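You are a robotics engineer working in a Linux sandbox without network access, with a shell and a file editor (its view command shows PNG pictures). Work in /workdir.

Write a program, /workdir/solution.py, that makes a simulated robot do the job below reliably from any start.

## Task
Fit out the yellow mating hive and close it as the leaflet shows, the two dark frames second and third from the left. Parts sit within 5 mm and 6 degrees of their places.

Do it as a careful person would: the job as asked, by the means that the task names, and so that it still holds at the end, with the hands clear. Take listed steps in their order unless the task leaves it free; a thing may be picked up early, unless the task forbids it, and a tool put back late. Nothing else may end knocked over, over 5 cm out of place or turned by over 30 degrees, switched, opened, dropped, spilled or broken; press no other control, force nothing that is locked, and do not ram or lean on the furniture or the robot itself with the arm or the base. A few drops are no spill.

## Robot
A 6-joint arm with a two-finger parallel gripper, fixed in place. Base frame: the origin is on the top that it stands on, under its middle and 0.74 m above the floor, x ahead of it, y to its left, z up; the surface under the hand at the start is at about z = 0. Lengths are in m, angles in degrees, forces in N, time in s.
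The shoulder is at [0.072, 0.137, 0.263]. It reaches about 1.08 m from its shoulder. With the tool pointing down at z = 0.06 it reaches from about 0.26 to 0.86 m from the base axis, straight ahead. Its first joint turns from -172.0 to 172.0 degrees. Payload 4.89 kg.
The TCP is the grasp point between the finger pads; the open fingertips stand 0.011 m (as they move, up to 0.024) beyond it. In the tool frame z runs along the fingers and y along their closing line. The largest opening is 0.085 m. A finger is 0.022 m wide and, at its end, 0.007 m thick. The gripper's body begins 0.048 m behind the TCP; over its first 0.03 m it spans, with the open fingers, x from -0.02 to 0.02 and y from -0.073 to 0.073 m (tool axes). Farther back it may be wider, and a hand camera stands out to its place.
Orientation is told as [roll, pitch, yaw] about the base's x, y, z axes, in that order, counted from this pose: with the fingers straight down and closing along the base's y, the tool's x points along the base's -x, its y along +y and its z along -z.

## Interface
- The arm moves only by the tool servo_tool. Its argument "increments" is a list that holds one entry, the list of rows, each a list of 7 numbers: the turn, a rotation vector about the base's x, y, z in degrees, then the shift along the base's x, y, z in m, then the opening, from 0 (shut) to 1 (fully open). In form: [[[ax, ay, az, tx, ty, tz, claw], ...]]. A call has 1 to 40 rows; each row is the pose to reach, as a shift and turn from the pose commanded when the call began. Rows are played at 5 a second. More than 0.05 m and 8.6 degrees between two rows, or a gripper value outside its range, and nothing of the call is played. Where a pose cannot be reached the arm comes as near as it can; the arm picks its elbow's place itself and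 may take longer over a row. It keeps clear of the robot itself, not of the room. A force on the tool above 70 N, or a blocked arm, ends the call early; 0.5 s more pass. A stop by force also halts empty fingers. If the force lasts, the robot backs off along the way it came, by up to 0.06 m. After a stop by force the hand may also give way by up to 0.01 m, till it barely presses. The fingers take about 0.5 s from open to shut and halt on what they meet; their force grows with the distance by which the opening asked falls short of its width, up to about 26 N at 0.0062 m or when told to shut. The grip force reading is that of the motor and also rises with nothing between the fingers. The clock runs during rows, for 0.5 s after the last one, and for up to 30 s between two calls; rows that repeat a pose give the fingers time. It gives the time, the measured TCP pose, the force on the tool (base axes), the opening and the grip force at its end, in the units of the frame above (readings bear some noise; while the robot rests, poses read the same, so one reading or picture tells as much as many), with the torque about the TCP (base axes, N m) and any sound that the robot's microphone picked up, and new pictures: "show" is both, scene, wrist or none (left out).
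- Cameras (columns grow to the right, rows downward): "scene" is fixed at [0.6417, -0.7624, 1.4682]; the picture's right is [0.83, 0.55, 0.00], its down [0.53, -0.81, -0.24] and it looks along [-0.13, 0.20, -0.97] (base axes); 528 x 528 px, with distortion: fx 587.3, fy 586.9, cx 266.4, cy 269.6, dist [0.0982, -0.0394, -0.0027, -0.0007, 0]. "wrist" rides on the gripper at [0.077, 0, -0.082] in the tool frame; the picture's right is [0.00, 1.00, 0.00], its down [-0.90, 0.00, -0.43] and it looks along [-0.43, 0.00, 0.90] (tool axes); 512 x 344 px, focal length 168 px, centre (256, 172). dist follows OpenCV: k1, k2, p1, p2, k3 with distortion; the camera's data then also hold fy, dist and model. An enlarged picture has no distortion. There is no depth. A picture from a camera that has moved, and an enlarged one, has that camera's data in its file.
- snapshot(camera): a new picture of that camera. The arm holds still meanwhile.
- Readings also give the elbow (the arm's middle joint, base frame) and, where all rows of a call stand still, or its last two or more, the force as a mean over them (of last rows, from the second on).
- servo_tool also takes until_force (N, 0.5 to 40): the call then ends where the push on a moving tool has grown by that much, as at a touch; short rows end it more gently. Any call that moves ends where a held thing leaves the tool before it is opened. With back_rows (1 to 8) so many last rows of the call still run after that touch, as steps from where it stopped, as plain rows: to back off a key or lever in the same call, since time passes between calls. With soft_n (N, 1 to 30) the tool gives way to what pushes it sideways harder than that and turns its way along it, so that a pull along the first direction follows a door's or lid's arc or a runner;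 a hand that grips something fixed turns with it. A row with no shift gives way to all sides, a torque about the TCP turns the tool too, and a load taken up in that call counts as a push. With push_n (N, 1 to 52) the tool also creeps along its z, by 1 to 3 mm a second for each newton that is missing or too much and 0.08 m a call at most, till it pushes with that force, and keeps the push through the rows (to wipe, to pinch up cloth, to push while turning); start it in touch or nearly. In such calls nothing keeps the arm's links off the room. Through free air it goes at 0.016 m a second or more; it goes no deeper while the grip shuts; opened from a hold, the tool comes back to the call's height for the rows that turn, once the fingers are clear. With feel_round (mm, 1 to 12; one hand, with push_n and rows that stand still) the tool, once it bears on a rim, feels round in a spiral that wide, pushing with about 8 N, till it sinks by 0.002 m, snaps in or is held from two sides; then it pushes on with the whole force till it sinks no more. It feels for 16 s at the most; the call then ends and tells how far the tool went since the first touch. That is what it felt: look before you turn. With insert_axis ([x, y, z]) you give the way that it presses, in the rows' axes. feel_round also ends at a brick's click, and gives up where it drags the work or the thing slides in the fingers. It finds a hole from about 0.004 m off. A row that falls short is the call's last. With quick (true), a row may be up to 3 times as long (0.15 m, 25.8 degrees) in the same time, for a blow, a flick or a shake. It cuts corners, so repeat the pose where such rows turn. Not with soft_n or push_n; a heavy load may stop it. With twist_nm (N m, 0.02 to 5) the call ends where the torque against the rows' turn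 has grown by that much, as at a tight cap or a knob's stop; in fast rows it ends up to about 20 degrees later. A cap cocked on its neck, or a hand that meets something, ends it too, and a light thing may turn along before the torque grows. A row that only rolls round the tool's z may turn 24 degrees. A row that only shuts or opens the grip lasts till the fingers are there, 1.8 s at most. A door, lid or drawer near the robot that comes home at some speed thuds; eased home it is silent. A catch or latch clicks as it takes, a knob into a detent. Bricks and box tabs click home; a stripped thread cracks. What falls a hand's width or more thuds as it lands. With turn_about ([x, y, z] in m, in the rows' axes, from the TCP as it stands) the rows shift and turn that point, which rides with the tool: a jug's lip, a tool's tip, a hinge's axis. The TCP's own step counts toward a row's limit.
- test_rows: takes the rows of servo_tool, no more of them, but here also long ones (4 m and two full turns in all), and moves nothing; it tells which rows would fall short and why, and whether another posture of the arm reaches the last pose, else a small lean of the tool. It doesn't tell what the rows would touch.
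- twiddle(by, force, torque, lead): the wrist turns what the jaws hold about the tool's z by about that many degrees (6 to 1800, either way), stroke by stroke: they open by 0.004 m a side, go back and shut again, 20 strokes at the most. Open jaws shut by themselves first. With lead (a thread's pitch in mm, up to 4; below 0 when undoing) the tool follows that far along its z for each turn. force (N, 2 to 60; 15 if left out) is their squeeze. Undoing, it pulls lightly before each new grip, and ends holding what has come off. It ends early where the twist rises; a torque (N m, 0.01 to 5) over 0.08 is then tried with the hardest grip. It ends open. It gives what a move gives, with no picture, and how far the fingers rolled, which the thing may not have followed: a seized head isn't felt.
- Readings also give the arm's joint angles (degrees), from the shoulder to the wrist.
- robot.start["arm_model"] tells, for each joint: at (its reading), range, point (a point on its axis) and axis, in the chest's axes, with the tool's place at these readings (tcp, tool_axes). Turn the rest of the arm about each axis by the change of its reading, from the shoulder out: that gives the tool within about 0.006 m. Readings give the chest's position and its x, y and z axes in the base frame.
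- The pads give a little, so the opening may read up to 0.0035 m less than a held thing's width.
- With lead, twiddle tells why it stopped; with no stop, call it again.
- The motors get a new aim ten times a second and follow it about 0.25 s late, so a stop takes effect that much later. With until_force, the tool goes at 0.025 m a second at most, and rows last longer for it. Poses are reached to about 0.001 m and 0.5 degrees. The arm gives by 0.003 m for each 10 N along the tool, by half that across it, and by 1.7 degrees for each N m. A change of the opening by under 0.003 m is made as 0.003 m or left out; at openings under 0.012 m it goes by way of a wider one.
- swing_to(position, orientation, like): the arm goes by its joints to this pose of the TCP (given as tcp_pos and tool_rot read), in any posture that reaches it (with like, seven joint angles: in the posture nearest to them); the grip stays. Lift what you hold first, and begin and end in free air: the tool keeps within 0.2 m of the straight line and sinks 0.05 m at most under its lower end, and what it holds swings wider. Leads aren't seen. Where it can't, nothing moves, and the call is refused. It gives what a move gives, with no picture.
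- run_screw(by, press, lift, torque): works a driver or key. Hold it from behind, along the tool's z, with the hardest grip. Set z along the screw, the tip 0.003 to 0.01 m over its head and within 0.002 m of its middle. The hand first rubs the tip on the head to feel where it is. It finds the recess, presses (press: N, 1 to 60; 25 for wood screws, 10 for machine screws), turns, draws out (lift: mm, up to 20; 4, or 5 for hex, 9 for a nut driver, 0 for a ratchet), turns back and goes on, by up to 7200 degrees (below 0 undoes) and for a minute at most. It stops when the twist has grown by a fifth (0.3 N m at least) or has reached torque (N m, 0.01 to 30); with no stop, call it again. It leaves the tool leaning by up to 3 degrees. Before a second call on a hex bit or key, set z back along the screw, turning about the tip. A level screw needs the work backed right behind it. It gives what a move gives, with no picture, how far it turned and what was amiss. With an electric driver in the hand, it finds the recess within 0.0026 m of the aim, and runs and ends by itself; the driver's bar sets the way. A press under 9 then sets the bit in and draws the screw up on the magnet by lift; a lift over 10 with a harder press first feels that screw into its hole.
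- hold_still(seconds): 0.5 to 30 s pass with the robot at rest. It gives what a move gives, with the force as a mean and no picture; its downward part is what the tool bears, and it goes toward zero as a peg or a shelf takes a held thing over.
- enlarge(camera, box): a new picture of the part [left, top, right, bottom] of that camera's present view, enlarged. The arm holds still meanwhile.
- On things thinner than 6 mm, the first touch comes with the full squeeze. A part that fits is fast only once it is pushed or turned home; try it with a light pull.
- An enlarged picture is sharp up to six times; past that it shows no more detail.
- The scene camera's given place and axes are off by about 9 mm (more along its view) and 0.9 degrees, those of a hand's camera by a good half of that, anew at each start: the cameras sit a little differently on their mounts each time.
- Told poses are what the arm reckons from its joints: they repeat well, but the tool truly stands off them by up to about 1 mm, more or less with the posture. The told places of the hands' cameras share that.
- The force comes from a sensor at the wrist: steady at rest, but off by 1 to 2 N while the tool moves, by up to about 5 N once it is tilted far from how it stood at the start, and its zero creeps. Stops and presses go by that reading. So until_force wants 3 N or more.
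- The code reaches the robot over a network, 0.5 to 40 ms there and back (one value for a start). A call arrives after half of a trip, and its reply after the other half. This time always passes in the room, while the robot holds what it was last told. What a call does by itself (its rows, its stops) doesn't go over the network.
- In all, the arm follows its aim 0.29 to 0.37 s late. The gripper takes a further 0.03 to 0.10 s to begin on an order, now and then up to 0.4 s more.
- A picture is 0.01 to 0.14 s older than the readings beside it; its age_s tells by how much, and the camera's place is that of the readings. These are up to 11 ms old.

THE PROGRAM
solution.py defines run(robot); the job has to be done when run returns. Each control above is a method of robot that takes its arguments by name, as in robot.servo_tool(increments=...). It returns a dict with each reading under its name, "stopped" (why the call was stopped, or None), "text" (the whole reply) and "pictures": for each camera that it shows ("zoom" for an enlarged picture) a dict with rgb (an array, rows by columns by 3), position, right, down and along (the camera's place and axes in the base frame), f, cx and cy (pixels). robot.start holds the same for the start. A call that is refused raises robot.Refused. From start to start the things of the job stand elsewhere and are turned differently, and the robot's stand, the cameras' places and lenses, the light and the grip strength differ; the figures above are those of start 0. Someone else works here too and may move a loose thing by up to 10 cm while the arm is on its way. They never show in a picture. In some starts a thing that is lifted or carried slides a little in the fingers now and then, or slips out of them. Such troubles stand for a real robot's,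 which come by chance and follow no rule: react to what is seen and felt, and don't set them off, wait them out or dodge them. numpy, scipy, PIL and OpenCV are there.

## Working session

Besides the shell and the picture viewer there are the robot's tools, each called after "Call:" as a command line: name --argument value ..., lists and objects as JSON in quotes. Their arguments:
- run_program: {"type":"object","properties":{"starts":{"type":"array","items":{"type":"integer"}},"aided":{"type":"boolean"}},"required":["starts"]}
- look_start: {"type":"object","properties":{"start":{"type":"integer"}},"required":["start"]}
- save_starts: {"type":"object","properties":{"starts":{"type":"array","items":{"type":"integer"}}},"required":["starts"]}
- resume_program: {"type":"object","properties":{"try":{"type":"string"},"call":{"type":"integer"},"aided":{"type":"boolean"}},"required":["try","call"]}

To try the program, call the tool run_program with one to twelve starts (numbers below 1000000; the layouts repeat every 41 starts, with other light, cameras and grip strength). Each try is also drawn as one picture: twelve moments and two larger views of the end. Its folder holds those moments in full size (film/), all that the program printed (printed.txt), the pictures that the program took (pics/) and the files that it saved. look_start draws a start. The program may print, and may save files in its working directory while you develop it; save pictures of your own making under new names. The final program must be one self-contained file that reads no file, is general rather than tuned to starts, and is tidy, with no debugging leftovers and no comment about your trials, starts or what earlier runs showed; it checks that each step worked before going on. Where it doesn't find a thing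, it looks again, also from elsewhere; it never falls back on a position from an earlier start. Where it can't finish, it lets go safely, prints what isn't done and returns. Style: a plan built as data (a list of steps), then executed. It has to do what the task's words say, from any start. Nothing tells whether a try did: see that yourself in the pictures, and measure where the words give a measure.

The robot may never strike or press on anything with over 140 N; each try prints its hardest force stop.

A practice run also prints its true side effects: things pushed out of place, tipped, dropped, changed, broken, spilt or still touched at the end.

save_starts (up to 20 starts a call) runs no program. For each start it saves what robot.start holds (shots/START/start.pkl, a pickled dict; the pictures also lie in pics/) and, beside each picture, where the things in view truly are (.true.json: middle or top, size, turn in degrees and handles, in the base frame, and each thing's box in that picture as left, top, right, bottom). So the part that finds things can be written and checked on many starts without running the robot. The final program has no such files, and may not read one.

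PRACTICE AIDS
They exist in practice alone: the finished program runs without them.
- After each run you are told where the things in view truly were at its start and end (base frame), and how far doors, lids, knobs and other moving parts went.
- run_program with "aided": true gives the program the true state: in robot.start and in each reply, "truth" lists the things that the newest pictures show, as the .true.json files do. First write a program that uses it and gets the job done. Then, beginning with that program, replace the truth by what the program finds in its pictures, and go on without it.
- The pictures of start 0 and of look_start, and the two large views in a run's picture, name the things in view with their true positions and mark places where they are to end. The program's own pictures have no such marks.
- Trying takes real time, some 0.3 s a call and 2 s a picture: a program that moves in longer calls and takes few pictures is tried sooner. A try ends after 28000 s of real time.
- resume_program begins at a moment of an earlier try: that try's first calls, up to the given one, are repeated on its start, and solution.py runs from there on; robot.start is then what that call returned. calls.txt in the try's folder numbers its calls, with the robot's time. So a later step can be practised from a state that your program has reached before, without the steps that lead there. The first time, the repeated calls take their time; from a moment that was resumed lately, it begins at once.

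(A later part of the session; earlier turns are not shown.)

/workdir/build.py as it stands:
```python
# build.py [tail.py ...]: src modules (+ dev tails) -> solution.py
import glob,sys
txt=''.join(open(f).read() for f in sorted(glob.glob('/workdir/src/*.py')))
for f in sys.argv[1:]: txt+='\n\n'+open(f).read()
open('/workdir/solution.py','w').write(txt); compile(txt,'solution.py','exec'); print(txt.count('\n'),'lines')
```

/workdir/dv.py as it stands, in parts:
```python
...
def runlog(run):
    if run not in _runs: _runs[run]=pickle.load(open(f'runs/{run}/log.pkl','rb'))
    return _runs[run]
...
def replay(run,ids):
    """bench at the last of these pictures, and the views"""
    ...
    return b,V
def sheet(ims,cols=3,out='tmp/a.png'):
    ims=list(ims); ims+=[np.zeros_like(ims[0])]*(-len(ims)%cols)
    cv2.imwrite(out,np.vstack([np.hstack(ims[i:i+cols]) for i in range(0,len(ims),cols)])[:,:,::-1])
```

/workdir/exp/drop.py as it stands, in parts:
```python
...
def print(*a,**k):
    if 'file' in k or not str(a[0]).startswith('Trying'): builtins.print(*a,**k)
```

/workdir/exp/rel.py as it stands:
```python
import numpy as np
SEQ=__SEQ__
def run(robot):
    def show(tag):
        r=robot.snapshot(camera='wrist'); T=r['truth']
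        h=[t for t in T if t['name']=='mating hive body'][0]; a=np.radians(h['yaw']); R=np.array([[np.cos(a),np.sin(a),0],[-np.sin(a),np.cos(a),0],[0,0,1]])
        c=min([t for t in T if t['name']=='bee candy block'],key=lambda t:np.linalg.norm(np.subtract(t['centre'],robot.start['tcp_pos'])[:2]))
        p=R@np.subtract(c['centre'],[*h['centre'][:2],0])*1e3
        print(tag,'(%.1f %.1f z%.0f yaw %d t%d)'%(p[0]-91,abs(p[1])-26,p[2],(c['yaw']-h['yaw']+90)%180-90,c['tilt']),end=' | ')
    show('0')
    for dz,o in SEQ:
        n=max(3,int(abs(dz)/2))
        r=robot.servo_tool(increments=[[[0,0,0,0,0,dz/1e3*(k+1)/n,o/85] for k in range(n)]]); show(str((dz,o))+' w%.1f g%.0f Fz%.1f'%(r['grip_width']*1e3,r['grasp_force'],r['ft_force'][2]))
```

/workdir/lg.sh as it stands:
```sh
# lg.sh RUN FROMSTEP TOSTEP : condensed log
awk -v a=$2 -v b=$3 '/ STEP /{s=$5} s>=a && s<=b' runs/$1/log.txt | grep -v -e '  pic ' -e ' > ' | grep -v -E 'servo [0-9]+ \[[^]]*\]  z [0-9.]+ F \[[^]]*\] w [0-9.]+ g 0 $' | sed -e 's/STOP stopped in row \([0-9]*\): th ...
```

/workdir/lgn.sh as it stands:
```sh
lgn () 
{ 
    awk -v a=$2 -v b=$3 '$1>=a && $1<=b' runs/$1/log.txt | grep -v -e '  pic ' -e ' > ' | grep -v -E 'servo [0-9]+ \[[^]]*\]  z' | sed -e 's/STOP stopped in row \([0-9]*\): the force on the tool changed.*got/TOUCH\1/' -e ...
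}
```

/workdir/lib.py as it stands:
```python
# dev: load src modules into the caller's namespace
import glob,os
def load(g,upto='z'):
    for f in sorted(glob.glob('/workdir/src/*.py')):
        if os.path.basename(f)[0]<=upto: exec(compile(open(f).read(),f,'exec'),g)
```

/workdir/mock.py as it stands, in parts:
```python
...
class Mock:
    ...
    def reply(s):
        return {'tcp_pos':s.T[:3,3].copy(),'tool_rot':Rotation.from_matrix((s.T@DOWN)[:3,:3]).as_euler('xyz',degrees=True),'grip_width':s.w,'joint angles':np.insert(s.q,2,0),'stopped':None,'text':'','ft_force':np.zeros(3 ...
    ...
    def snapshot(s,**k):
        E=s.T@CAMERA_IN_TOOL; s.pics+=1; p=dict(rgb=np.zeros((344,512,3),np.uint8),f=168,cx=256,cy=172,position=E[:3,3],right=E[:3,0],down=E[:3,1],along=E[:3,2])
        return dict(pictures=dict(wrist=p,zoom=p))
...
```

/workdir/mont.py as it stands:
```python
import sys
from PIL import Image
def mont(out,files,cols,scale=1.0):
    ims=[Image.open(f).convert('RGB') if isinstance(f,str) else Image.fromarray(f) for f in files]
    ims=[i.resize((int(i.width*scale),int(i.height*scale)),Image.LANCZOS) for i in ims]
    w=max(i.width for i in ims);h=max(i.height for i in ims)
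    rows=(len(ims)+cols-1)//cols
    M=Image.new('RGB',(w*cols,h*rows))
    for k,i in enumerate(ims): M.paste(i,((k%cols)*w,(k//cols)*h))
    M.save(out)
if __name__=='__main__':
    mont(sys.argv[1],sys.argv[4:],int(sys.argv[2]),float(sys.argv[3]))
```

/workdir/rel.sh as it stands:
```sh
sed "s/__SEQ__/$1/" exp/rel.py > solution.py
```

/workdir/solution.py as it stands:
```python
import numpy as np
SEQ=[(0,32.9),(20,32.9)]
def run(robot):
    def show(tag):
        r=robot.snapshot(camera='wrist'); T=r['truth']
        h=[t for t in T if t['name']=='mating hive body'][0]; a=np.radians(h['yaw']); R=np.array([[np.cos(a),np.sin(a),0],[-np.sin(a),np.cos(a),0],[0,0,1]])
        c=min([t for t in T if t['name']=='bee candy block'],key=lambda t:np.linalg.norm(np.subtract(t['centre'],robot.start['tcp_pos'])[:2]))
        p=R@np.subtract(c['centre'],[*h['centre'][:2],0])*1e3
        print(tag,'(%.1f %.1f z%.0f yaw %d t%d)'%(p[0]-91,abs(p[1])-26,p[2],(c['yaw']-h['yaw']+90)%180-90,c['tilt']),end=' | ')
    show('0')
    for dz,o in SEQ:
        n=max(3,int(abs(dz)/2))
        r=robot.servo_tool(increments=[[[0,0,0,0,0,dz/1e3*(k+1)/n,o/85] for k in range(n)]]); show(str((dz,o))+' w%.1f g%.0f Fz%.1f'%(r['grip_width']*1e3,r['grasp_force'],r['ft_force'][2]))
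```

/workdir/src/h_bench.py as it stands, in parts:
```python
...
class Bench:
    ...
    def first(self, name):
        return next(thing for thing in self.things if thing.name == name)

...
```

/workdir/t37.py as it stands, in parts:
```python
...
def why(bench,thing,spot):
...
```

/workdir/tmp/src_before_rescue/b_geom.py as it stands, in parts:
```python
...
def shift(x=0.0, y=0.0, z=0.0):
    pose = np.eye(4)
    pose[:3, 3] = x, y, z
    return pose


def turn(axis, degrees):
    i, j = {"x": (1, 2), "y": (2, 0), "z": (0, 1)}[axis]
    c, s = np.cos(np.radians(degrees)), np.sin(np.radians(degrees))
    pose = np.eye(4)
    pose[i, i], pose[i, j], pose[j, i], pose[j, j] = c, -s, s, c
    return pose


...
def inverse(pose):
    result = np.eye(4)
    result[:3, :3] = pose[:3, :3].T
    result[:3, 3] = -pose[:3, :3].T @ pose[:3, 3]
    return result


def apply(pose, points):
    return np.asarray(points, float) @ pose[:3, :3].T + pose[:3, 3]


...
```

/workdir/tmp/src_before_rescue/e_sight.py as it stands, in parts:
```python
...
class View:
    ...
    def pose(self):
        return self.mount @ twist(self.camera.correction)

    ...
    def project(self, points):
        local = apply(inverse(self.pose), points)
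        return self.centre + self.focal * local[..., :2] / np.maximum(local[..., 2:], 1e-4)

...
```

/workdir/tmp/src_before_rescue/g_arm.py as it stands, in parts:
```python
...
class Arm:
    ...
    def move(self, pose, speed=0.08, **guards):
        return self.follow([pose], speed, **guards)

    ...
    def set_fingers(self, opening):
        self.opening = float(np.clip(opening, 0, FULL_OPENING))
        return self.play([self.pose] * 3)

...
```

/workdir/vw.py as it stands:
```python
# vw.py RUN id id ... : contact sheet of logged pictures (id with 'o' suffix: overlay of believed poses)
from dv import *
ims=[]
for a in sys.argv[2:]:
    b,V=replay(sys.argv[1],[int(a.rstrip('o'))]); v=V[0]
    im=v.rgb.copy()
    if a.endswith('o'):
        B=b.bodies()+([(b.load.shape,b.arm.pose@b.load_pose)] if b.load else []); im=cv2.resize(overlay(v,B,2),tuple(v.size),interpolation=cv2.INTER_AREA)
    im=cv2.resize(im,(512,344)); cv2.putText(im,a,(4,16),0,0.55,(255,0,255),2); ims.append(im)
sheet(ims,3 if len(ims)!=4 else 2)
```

Call:
resume_program --try "023_start17" --call 152 --aided true

```text
start 17: the program ran to its end; ended at 393 s after 5 calls; force stops 0; side effects: none; picture: runs/025_start17/film.png
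truly, at the start (base frame, m): mating hive body middle [0.595, -0.09, 0.059], turned 60.0 degrees; pale wax frame middle [0.22, -0.323, 0.06], turned 46.0 degrees; dark comb frame middle [0.345, -0.193, 0.06], turned 46.0 degrees; dark comb frame middle [0.251, -0.291, 0.06], turned 46.0 degrees; pale wax frame middle [0.314, -0.226, 0.06], turned 46.0 degrees; pale wax frame middle [0.376, -0.161, 0.06], turned 46.0 degrees; bee candy block middle [0.805, 0.129, 0.053], turned 141.0 degrees; bee candy block middle [0.805, 0.238, 0.053], turned 143.0 degrees; entrance slide middle [0.695, 0.201, 0.014], turned -86.0 degrees; hive feeder middle [0.651, 0.127, 0.056], turned -120.0 degrees; queen excluder middle [0.283, -0.258, 0.057], turned 46.0 degrees; crown board middle [0.879, 0.076, 0.019], turned 45.0 degrees; queen cage middle [0.777, 0.285, 0.037], turned 28.0 degrees; feed hole cork middle [0.753, 0.376, 0.011], turned -37.0 degrees; hive roof middle [0.424, -0.363, 0.039], turned 46.0 degrees; mating hive leaflet middle [0.312, 0.271, 0.133], turned 36.0 degrees
truly, at the end (base frame, m): mating hive body middle [0.595, -0.089, 0.059], turned 60.0 degrees; pale wax frame middle [0.22, -0.323, 0.06], turned 46.0 degrees; dark comb frame middle [0.345, -0.193, 0.06], turned 46.0 degrees; dark comb frame middle [0.251, -0.291, 0.06], turned 46.0 degrees; pale wax frame middle [0.314, -0.226, 0.06], turned 46.0 degrees; pale wax frame middle [0.376, -0.161, 0.06], turned 46.0 degrees; bee candy block middle [0.646, -0.012, 0.063], turned 54.0 degrees; bee candy block middle [0.805, 0.238, 0.053], turned 143.0 degrees; entrance slide middle [0.629, -0.15, 0.038], turned 60.0 degrees; hive feeder middle [0.625, 0.0, 0.062], turned -120.0 degrees; queen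 excluder middle [0.283, -0.258, 0.057], turned 46.0 degrees; crown board middle [0.879, 0.076, 0.019], turned 45.0 degrees; queen cage middle [0.777, 0.285, 0.037], turned 28.0 degrees; feed hole cork middle [0.753, 0.376, 0.011], turned -37.0 degrees; hive roof middle [0.424, -0.363, 0.039], turned 46.0 degrees; feeder board middle [0.81, 0.145, 0.027], turned 45.0 degrees
0 (-0.9 -18.0 z69 yaw -1 t1) | (0, 32.9) w33.2 g0 Fz0.3 (1.2 -20.3 z63 yaw -6 t0) | (20, 32.9) w33.2 g0 Fz-0.4 (1.2 -20.3 z63 yaw -6 t0) |
```

```bash
cd /workdir && sed -i "s/\*1e3$/*1e3-[0,18.8,0]/" exp/rel.py && grep -n "18.8" exp/rel.py | cut -c1-120; bash rel.sh "[(0,28.6),(0,31.6),(20,31.6)]"
```

```text
8:        p=R@np.subtract(c['centre'],[*h['centre'][:2],0])*1e3-[0,18.8,0]
```

Call:
resume_program --try "023_start17" --call 152 --aided true

```text
start 17: the program ran to its end; ended at 394 s after 7 calls; force stops 0; side effects: none; picture: runs/026_start17/film.png
truly, at the start (base frame, m): mating hive body middle [0.595, -0.09, 0.059], turned 60.0 degrees; pale wax frame middle [0.22, -0.323, 0.06], turned 46.0 degrees; dark comb frame middle [0.345, -0.193, 0.06], turned 46.0 degrees; dark comb frame middle [0.251, -0.291, 0.06], turned 46.0 degrees; pale wax frame middle [0.314, -0.226, 0.06], turned 46.0 degrees; pale wax frame middle [0.376, -0.161, 0.06], turned 46.0 degrees; bee candy block middle [0.805, 0.129, 0.053], turned 141.0 degrees; bee candy block middle [0.805, 0.238, 0.053], turned 143.0 degrees; entrance slide middle [0.695, 0.201, 0.014], turned -86.0 degrees; hive feeder middle [0.651, 0.127, 0.056], turned -120.0 degrees; queen excluder middle [0.283, -0.258, 0.057], turned 46.0 degrees; crown board middle [0.879, 0.076, 0.019], turned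 45.0 degrees; queen cage middle [0.777, 0.285, 0.037], turned 28.0 degrees; feed hole cork middle [0.753, 0.376, 0.011], turned -37.0 degrees; hive roof middle [0.424, -0.363, 0.039], turned 46.0 degrees; mating hive leaflet middle [0.312, 0.271, 0.133], turned 36.0 degrees
truly, at the end (base frame, m): mating hive body middle [0.595, -0.089, 0.059], turned 60.0 degrees; pale wax frame middle [0.22, -0.323, 0.06], turned 46.0 degrees; dark comb frame middle [0.345, -0.193, 0.06], turned 46.0 degrees; dark comb frame middle [0.251, -0.291, 0.06], turned 46.0 degrees; pale wax frame middle [0.314, -0.226, 0.06], turned 46.0 degrees; pale wax frame middle [0.376, -0.161, 0.06], turned 46.0 degrees; bee candy block middle [0.646, -0.013, 0.063], turned 54.0 degrees; bee candy block middle [0.805, 0.238, 0.053], turned 143.0 degrees; entrance slide middle [0.629, -0.15, 0.038], turned 60.0 degrees; hive feeder middle [0.625, 0.0, 0.062], turned -120.0 degrees; queen excluder middle [0.283, -0.258, 0.057], turned 46.0 degrees; crown board middle [0.879, 0.076, 0.019], turned 45.0 degrees; queen cage middle [0.777, 0.285, 0.037], turned 28.0 degrees; feed hole cork middle [0.753, 0.376, 0.011], turned -37.0 degrees; hive roof middle [0.424, -0.363, 0.039], turned 46.0 degrees; feeder board middle [0.81, 0.145, 0.027], turned 45.0 degrees
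0 (-0.9 0.8 z69 yaw -1 t1) | (0, 28.6) w29.2 g1 Fz1.1 (0.3 -1.0 z63 yaw -6 t0) | (0, 31.6) w32.1 g0 Fz-0.1 (0.3 -1.0 z63 yaw -6 t0) | (20, 31.6) w32.1 g0 Fz-0.9 (0.3 -1.0 z63 yaw -6 t0) |
```

```bash
cd /workdir && cat > tmp/h.py <<'EOF'
from dv import *
b,V=replay('023_start0',[32]); v=V[0]
im=cv2.resize(v.rgb,None,fx=3,fy=3,interpolation=cv2.INTER_CUBIC); im=(255*(im/255.)**0.6).astype(np.uint8)
sh,T=v.foreground[0]
for e in sh.edges:
    p=v.project(apply(T,e)); 
    if np.abs(p).max()<3000 and e[:,0].min()>0.005: cv2.line(im,*[tuple(np.round((q+0.5)*3-0.5).astype(int)) for q in p],(0,255,255),1,cv2.LINE_AA)
cv2.imwrite('tmp/a.png',im[300:,:,::-1]); print(b.arm.width)
EOF
PYTHONPATH=. python tmp/h.py
```

```text
Traceback (most recent call last):
  File "/workdir/tmp/h.py", line 1, in <module>
    from dv import *
  File "/workdir/dv.py", line 2, in <module>
    import lib,pickle,glob,json,time,sys; lib.load(globals())
                                          ~~~~~~~~^^^^^^^^^^^
  File "/workdir/lib.py", line 5, in load
    if os.path.basename(f)[0]<=upto: exec(compile(open(f).read(),f,'exec'),g)
                                     ~~~~^^^^^^^^^^^^^^^^^^^^^^^^^^^^^^^^^^^^
  File "/workdir/src/a_head.py", line 14, in <module>
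    import cv2
ModuleNotFoundError: No module named 'cv2'
```

```bash
cd /workdir && PYTHONPATH=.:$PYTHONPATH python tmp/h.py
```

```text
0.016
```

View /workdir/tmp/a.png

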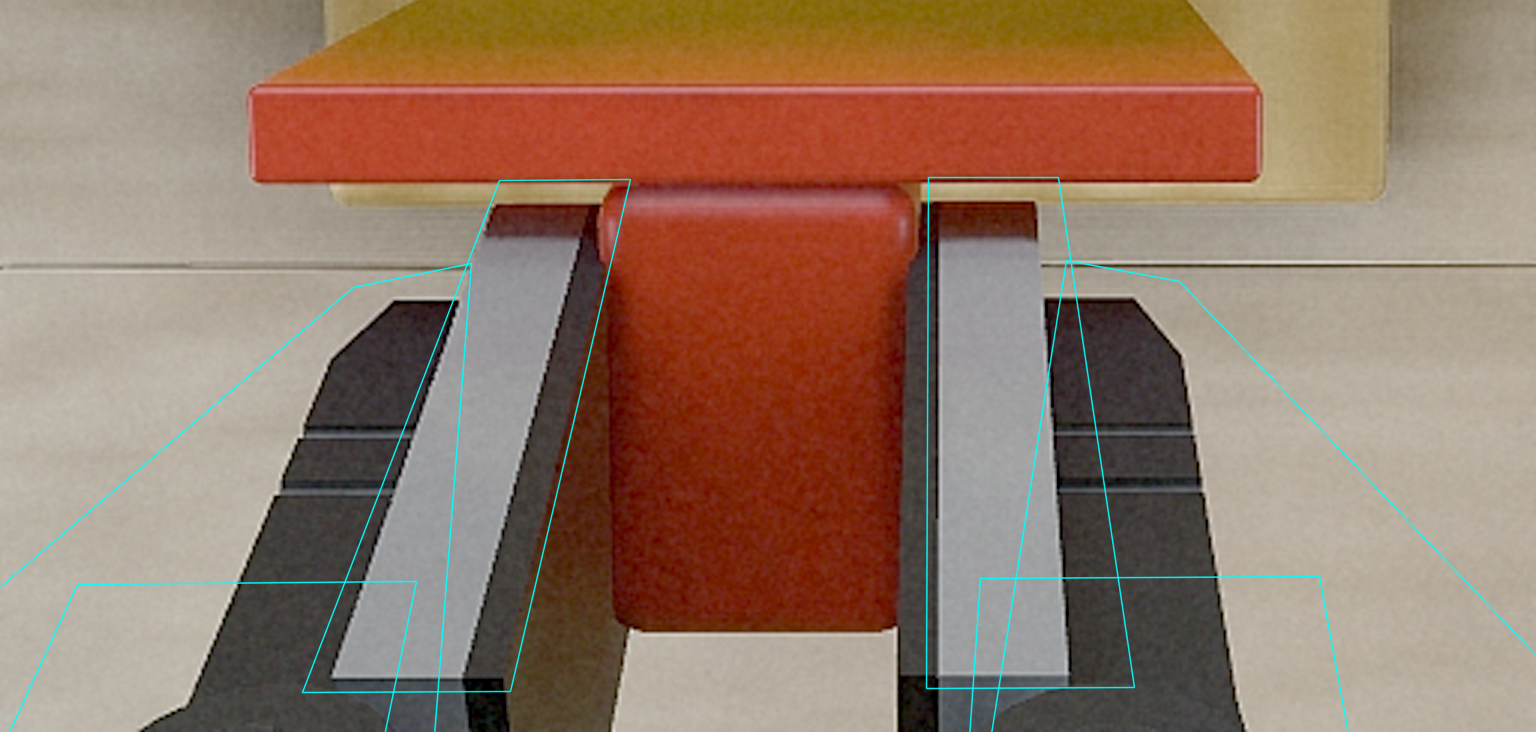

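```bash
cd /workdir && cat > exp/probe.py <<'EOF'
def run(robot):
    arm=Arm(robot); arm.opening=0.0; T0=arm.pose.copy(); H=turn('z',60)
    def hive():
        h=[t for t in robot.snapshot(camera='wrist')['truth'] if t['name']=='mating hive body'][0]
        return apply(inverse(H),h['centre'])*1e3
    h0=hive(); print('tcp in hive frame',(apply(inverse(H),T0[:3,3])*1e3-h0-[0,18.8,-59]).round(1))
    arm.set_fingers(0.033); arm.move(shift(z=0.03)@T0,0.03); arm.set_fingers(0.0284)
    for dx in (2,0,-1.5,-3,-4.5,-6,-8):
        d=hive()-h0
        T=shift(*apply(H,(dx*MM+d[0]*MM,0.052,0)))@T0
        arm.move(shift(z=0.02)@T,0.05); arm.move(shift(z=0.003)@T,0.02)
        s=arm.move(shift(z=-0.016)@T,0.003,until_force=3)
        print(dx,'z %.1f'%(arm.pose[2,3]*1e3),bool(s),'F',apply(inverse(H),arm.reply['ft_force']).round(1),'hive',(hive()-h0).round(1))
        arm.move(shift(z=0.02)@T,0.03)
EOF
python build.py exp/probe.py
```

```text
1919 lines
```

Call:
resume_program --try "023_start17" --call 152 --aided true

```text
start 17: the program ran to its end; ended at 469 s after 46 calls; force stops 0; side effects: none; picture: runs/027_start17/film.png
truly, at the start (base frame, m): mating hive body middle [0.595, -0.09, 0.059], turned 60.0 degrees; pale wax frame middle [0.22, -0.323, 0.06], turned 46.0 degrees; dark comb frame middle [0.345, -0.193, 0.06], turned 46.0 degrees; dark comb frame middle [0.251, -0.291, 0.06], turned 46.0 degrees; pale wax frame middle [0.314, -0.226, 0.06], turned 46.0 degrees; pale wax frame middle [0.376, -0.161, 0.06], turned 46.0 degrees; bee candy block middle [0.805, 0.129, 0.053], turned 141.0 degrees; bee candy block middle [0.805, 0.238, 0.053], turned 143.0 degrees; entrance slide middle [0.695, 0.201, 0.014], turned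 -86.0 degrees; hive feeder middle [0.651, 0.127, 0.056], turned -120.0 degrees; queen excluder middle [0.283, -0.258, 0.057], turned 46.0 degrees; crown board middle [0.879, 0.076, 0.019], turned 45.0 degrees; queen cage middle [0.777, 0.285, 0.037], turned 28.0 degrees; feed hole cork middle [0.753, 0.376, 0.011], turned -37.0 degrees; hive roof middle [0.424, -0.363, 0.039], turned 46.0 degrees; mating hive leaflet middle [0.312, 0.271, 0.133], turned 36.0 degrees
truly, at the end (base frame, m): mating hive body middle [0.595, -0.089, 0.059], turned 60.0 degrees; pale wax frame middle [0.22, -0.323, 0.06], turned 46.0 degrees; dark comb frame middle [0.345, -0.193, 0.06], turned 46.0 degrees; dark comb frame middle [0.251, -0.291, 0.06], turned 46.0 degrees; pale wax frame middle [0.314, -0.226, 0.06], turned 46.0 degrees; pale wax frame middle [0.376, -0.161, 0.06], turned 46.0 degrees; bee candy block middle [0.646, -0.012, 0.063], turned 54.0 degrees; bee candy block middle [0.805, 0.238, 0.053], turned 143.0 degrees; entrance slide middle [0.629, -0.15, 0.038], turned 60.0 degrees; hive feeder middle [0.625, 0.0, 0.062], turned -120.0 degrees; queen excluder middle [0.283, -0.258, 0.057], turned 46.0 degrees; crown board middle [0.879, 0.076, 0.019], turned 45.0 degrees; queen cage middle [0.777, 0.285, 0.037], turned 28.0 degrees; feed hole cork middle [0.753, 0.376, 0.011], turned -37.0 degrees; hive roof middle [0.424, -0.363, 0.039], turned 46.0 degrees; feeder board middle [0.81, 0.145, 0.027], turned 45.0 degrees
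tcp in hive frame [ 90.1 -27.1 130.5]
2 z 130.0 True F [-0.3 -0.2  0.3] hive [0.9 0.5 0. ]
0 z 129.9 True F [-0.5  0.1  0.5] hive [0.9 0.5 0. ]
-1.5 z 127.4 True F [-0.9 -0.3  0.2] hive [0.9 0.5 0. ]
-3 z 115.2 False F [-0.2  0.1 -0.1] hive [0.9 0.5 0. ]
-4.5 z 114.6 False F [-0.4 -0.1  0. ] hive [0.9 0.5 0. ]
-6 z 115.0 False F [-0.2 -0.4 -0.2] hive [0.9 0.5 0. ]
-8 z 114.4 False F [0.1 0.3 0. ] hive [0.9 0.5 0. ]
```

```bash
cd /workdir && bash lg.sh 023_start17 17 17 | cut -c1-175; cat t37.py | head -30; python vw.py 023_start17 141 141o 150 150o 151 151o
```

```text
 379 962 1306 STEP 17 put the roof on
 384 971 1312 recognise roof [139, 140] True q [1.18] [424 -363 38] err[0.5 -0.4 -1.4] dyaw 0.2 tilt 0.1/0.0 0s
 384 971 1312 transfer roof to hive final cost 0.1 lean 0,0 width 18.0 open 42.0 rise 30 drop 0 grip [-0.0 0.0 73.7] 0s
 387 980 1317 recognise roof [141] True q [1.22] [425 -364 37] err[0.7 -0.8 -1.5] dyaw 0.2 tilt 0.1/0.0 0s
 388 984 1319 servo 17 [-0 -0 -65] u4.0 z 91.8 F [-0.5 0.1 1.6] w 42.4 g 0 TOUCH15
 388 984 1319 TROUBLE the hand met something on its way to the roof
 390 989 1323 servo 14 [-0 0 65] u8 z 157.3 F [-0.3 -0.2 -1.1] w 46.4 g 0 
 397 1003 1335 recognise hive [142, 143, 144] True q [1.37] [596 -90 60] err[0.6 -0.2 0.5] dyaw -0.5 tilt 0.1/0.0 2s
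 397 1003 1335 recognise crown board [142, 143, 144] True q [1.15] [580 -81 123] err[0.6 0.2 -0.9] dyaw 0.4 tilt 0.1/0.0 0s
 401 1014 1343 recognise roof [145, 146] True q [0.02 1.03 1.03 0.52] [426 -326 38] err[0.1 -0.5 -1.2] dyaw -0.1 tilt 0.2/0.0 1s
 406 1022 1349 recognise roof [147, 148] True q [1.06] [426 -326 38] err[0.0 -0.5 -1.3] dyaw -0.2 tilt 0.1/0.0 0s
 406 1022 1349 transfer roof to hive final cost 1.0 lean 11,12 width 18.0 open 42.0 rise 30 drop 0 grip [-2.8 0.0 75.4] 0s
 408 1026 1351 recognise roof [149] True q [1.14] [427 -325 37] err[0.6 0.5 -1.5] dyaw -0.1 tilt 0.1/0.0 0s
 409 1030 1353 servo 17 [-9 -9 -64] u4.0 z 81.5 F [-0.4 0.0 0.2] w 42.4 g 0 
 410 1031 1355 servo 3 [0 0 0] z 81.6 F [0.4 0.8 0.8] w 18.1 g 35 
 411 1033 1357 servo 8 [0 0 30] u12 z 111.4 F [-0.1 0.1 -3.0] w 18.1 g 35 
 412 1038 1362 servo 21 [32 316 173] z 285.0 F [0.2 0.0 -3.1] w 18.1 g 35 
 414 1038 1363 load roof [150, 151] q [0.56 0.55] moved [0.0 0.0 0.1] [0.1 0.0 0.1] err[0.7 0.3 -2.4] dyaw -0.6 tilt 0.3/0.0
 414 1038 1364 recognise hive [150, 151] False q [0.41] [596 -90 60] err[0.6 -0.2 0.5] dyaw -0.5 tilt 0.1/0.0 1s
 414 1038 1364 TROUBLE the hive is not where it was
 415 1044 1370 servo 17 [-32 -315 -103] z 181.6 F [0.1 0.1 -2.3] w 18.1 g 35 
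 416 1044 1371 load roof [152] q [0.51 0.48] moved [0.0 -0.2 -0.0] [0.0 0.0 -0.0] err[0.4 0.6 -1.8] dyaw -0.2 tilt 0.3/1.0
 417 1053 1378 servo 40 [0 0 -91] u4.0 z 90.1 F [-0.9 -0.3 -2.2] w 18.1 g 35 
 418 1054 1379 servo 2 [0 0 -2] u4.0 z 88.1 F [-0.6 -0.2 -2.2] w 18.1 g 35 
 419 1056 1382 servo 9 [0 -0 -9] u4.0 z 81.5 F [-0.4 0.0 -2.4] w 18.1 g 35 TOUCH9
 421 1062 1384 servo 15 [9 10 64] u8 z 144.9 F [0.0 0.2 0.0] w 22.4 g 0 
 427 1073 1394 recognise hive [153, 154, 155] True q [1.29] [595 -90 59] err[0.2 -0.3 0.4] dyaw -0.5 tilt 0.1/0.0 2s
 427 1073 1394 recognise crown board [153, 154, 155] True q [1.08] [579 -81 123] err[0.3 0.1 -0.7] dyaw 0.4 tilt 0.2/0.0 0s
 432 1084 1401 recognise roof [156, 157] True q [1.06] [427 -325 38] err[0.6 -0.0 -1.3] dyaw 0.1 tilt 0.2/0.0 0s
 432 1084 1401 transfer roof to hive final cost 1.0 lean 12,11 width 18.0 open 42.0 rise 30 drop 0 grip [2.8 0.0 75.4] 0s
 434 1088 1404 recognise roof [158] True q [1.14] [426 -325 37] err[0.3 0.1 -1.6] dyaw 0.1 tilt 0.2/0.0 0s
 435 1092 1406 servo 17 [10 10 -63] u4.0 z 82.0 F [0.6 -0.3 -1.0] w 42.4 g 0 
 436 1094 1407 servo 3 [0 0 0] z 82.0 F [0.5 -0.5 -1.1] w 18.1 g 35 
 437 1096 1409 servo 8 [0 0 30] u12 z 111.8 F [0.2 0.1 -4.5] w 18.1 g 35 
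 438 1101 1414 servo 20 [32 315 173] z 284.5 F [0.7 -0.4 -3.9] w 18.1 g 35 
 440 1101 1414 load roof [159, 160] q [0.64 0.65] moved [-0.1 0.4 0.5] [-0.1 0.0 0.0] err[0.6 0.9 -1.4] dyaw -0.5 tilt 0.3/0.0
 440 1101 1416 recognise hive [159, 160] True q [1.34] [595 -90 59] err[0.1 -0.4 0.4] dyaw -0.6 tilt 0.1/0.0 1s
 441 1105 1419 servo 9 [120 -71 -60] z 225.1 F [0.5 0.0 -3.8] w 18.1 g 35 
 442 1110 1423 servo 21 [-0 0 -44] u4.0 z 181.1 F [0.7 -0.3 -3.9] w 18.1 g 35 
 443 1112 1426 servo 9 [-0 -1 -9] u4.0 z 173.8 F [0.0 0.0 -3.3] w 18.1 g 35 TOUCH9
 445 1117 1429 servo 15 [-7 -12 64] u8 z 237.2 F [0.9 0.2 -1.4] w 22.4 g 0 
 446 1117 1429 sits_well roof True q [1.19] off [1.1] 0.2 err[0.1 -0.4 -1.0] dyaw 0.2 tilt 0.1/0.0
# why no plan: counts by stage
import mock2_lib as M
from mock import *
from collections import Counter
def why(bench,thing,spot):
    room=Room(bench.bodies(thing)); pose=thing.pose; C=Counter(); good=[]
    rise=next((r for r in (0.03,0.06) if thing.name not in HANGING and room.gap_to(thing.shape,shift(z=r)@pose)>0.012),0.11)
    for g in thing.kind.grips:
        if not points_down(pose,g): continue
        tool=pose@g.pose
        if joints_for(tool) is None: C['ik']+=1; continue
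        if not fits_round(thing.shape,g,g.width+0.003): C['fits']+=1; continue
        if hand_gap(room,g.width,[tool])<0.0008: C['shut']+=1; continue
        if not within_reach(bench,room,[tool,backed_off(tool)[-1],shift(z=rise)@tool]): C['reach']+=1; continue
        c,o=pick_cost(bench,room,thing.shape,pose,g,rise)
        if c==np.inf: C['open']+=1; continue
        good.append((c+g.cost+slant_cost(tool),g))
    print('\n picks',dict(C),len(good),[ '%.1f/%d'%(c,angle_between((pose@g.pose)[:3,2],-UP)) for c,g in sorted(good,key=lambda x:x[0])[:8]])
    for label,R in(('rests',rests(bench,thing)),('lying',free_spots(bench,thing,thing.kind.lying,2))):
        C=Counter()
        for r in R:
            for tw in thing.twins(r.pose):
                sp=r._replace(pose=tw)
                for c,g in good:
                    T=sp.poses()[-1]@g.pose
                    if T[2,2]>-0.05: continue
                    if joints_for(T) is None: C['ik']+=1
                    elif not within_reach(bench,room,[T,sp.poses()[0]@g.pose,backed_off(T)[-1]]): C['reach']+=1
                    elif place_cost(bench,room,g,sp)[0]==np.inf: C['hand']+=1
                    else: C['ok']+=1
```

View /workdir/tmp/a.png

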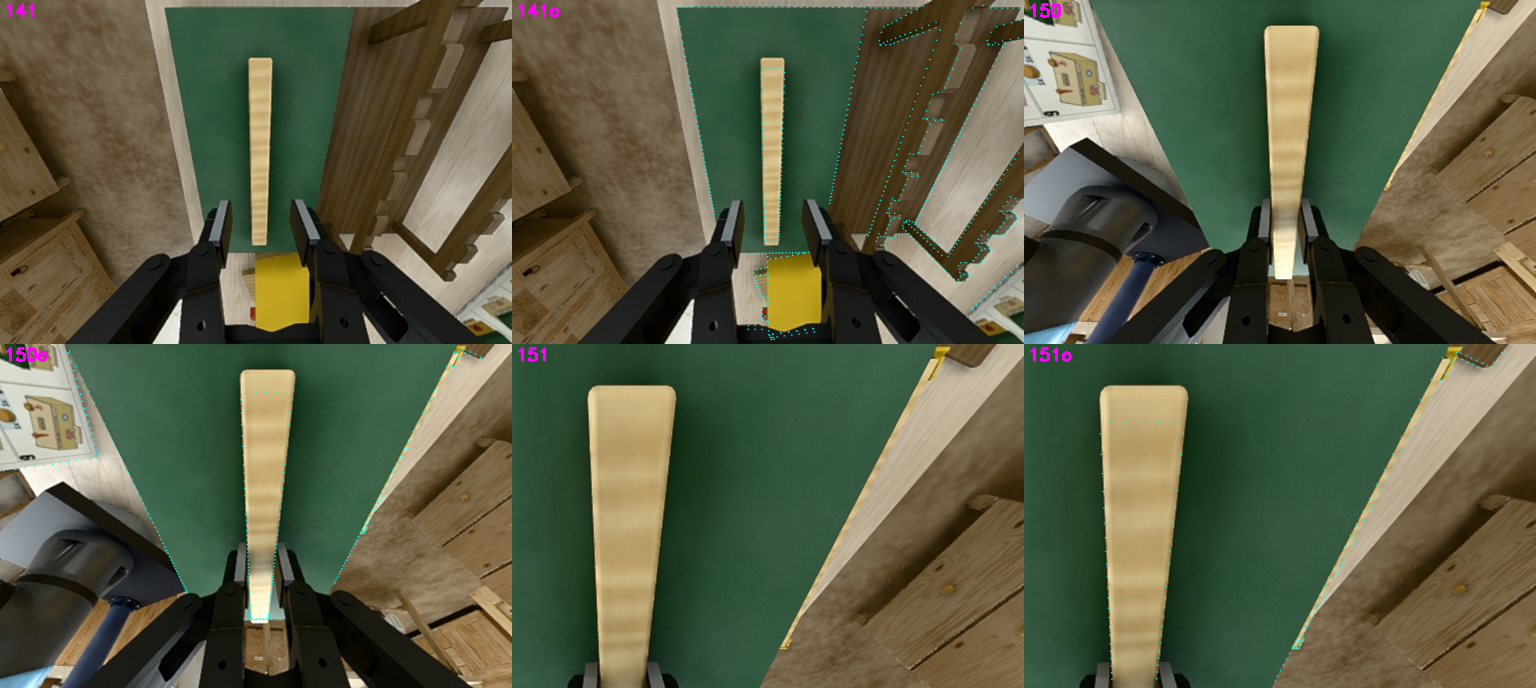

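```bash
cd /workdir && . ./lgn.sh; lgn 023_start0 153 200 | tail -22; cat > t40.py <<'EOF'
from dv import *
from collections import Counter
src=open('t37.py').read(); exec(src[src.index('def why'):src.index("\nO[") if "\nO[" in src else None].split('\nold')[0].split('\nmock')[0])
b,V=replay('023_start0',[len(runlog('023_start0')[0])-1]); t=b.first('entrance slide'); print(t.pose.round(3))
why(b,t,t.spot)
EOF
tail -8 t37.py; python vw.py 023_start0 98 98o 99 99o
```

```text
 153 335 580 servo 9 [0 -0 -9] u4.0 z 130.3 F [0.0 -0.5 0.9] w 16.0 g 26 
 155 340 585 servo 15 [-0 30 58] u8 z 187.6 F [0.3 -0.8 0.8] w 19.9 g 0 
 162 352 597 recognise hive [61, 62, 63] True q [1.54] [462 -277 61] err[1.1 0.5 1.6] dyaw 0.1 tilt 0.2/0.0 1s
 168 363 608 recognise feeder [64, 65, 66] True q [1.15] [666 -348 55] err[1.1 0.4 -0.5] dyaw -0.1 tilt 0.3/0.0 0s
 174 374 624 recognise entrance slide [67, 68, 69] True q [0.01 1.36 1.36 1.09] [541 -373 14] err[1.6 0.3 -1.5] dyaw -0.5 tilt 89.9/90.0 5s
 180 391 639 recognise entrance slide [70, 71, 72] True q [1.29 1.00 0.95 0.94] [541 -373 13] err[1.6 0.2 -1.6] dyaw -0.7 tilt 90.3/90.0 1s
 180 391 676 TROUBLE no way was found to take the entrance slide
 186 432 710 recognise hive [73, 74, 75] True q [1.31] [462 -277 60] err[1.2 0.6 1.3] dyaw 0.2 tilt 0.2/0.0 1s
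 192 445 722 recognise feeder [76, 77, 78] True q [1.18] [666 -347 54] err[1.0 0.6 -1.7] dyaw -0.2 tilt 0.1/0.0 0s
 198 456 735 recognise entrance slide [79, 80, 81] True q [1.05 0.81 0.78 0.78] [541 -373 14] err[1.5 0.3 -1.0] dyaw -0.3 tilt 89.9/90.0 1s
 198 456 772 TROUBLE no way was found to take the entrance slide
                    else: C['ok']+=1
                if sum(C.values())>400: break
        print(' ',label,len(R),dict(C),'second',[getattr(best_transfer(bench,thing,r.poses()[-1],[spot]),'cost',np.inf).__round__(1) for r in R[:8]] if label=='rests' else '')
    raise KeyboardInterrupt
O['next_transfer']=why
for a in sys.argv[1:]:
    try: M.one(int(a),list(M.STEP)[int(a)%8])
    except KeyboardInterrupt: pass
```

```bash
cd /workdir && cat > t40.py <<'EOF'
from dv import *
from collections import Counter
src=open('t37.py').read(); exec(src[src.index('def why'):src.index("    raise KeyboardInterrupt")])
b,V=replay('023_start0',[81]); t=b.first('entrance slide'); print(t.pose.round(3))
why(b,t,t.spot)
EOF
python t40.py
```

```text
[[-0.4    0.562  0.724  0.53 ]
 [ 0.425 -0.586  0.69  -0.398]
 [ 0.812  0.584 -0.005  0.022]
 [ 0.     0.     0.     1.   ]]

 picks {'fits': 70, 'shut': 187, 'ik': 41, 'reach': 2} 8 ['2.1/24', '2.5/39', '2.7/45', '3.1/54', '3.1/54', '3.6/65', '4.3/54', '5.6/54']
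  rests 20 {'reach': 19, 'hand': 27, 'ik': 2} second [np.float64(1.4), np.float64(1.7), np.float64(1.7), np.float64(1.4), np.float64(4.7), np.float64(8.4), np.float64(8.4), inf]
  lying 32 {'reach': 19, 'hand': 27, 'ik': 2} second 
```

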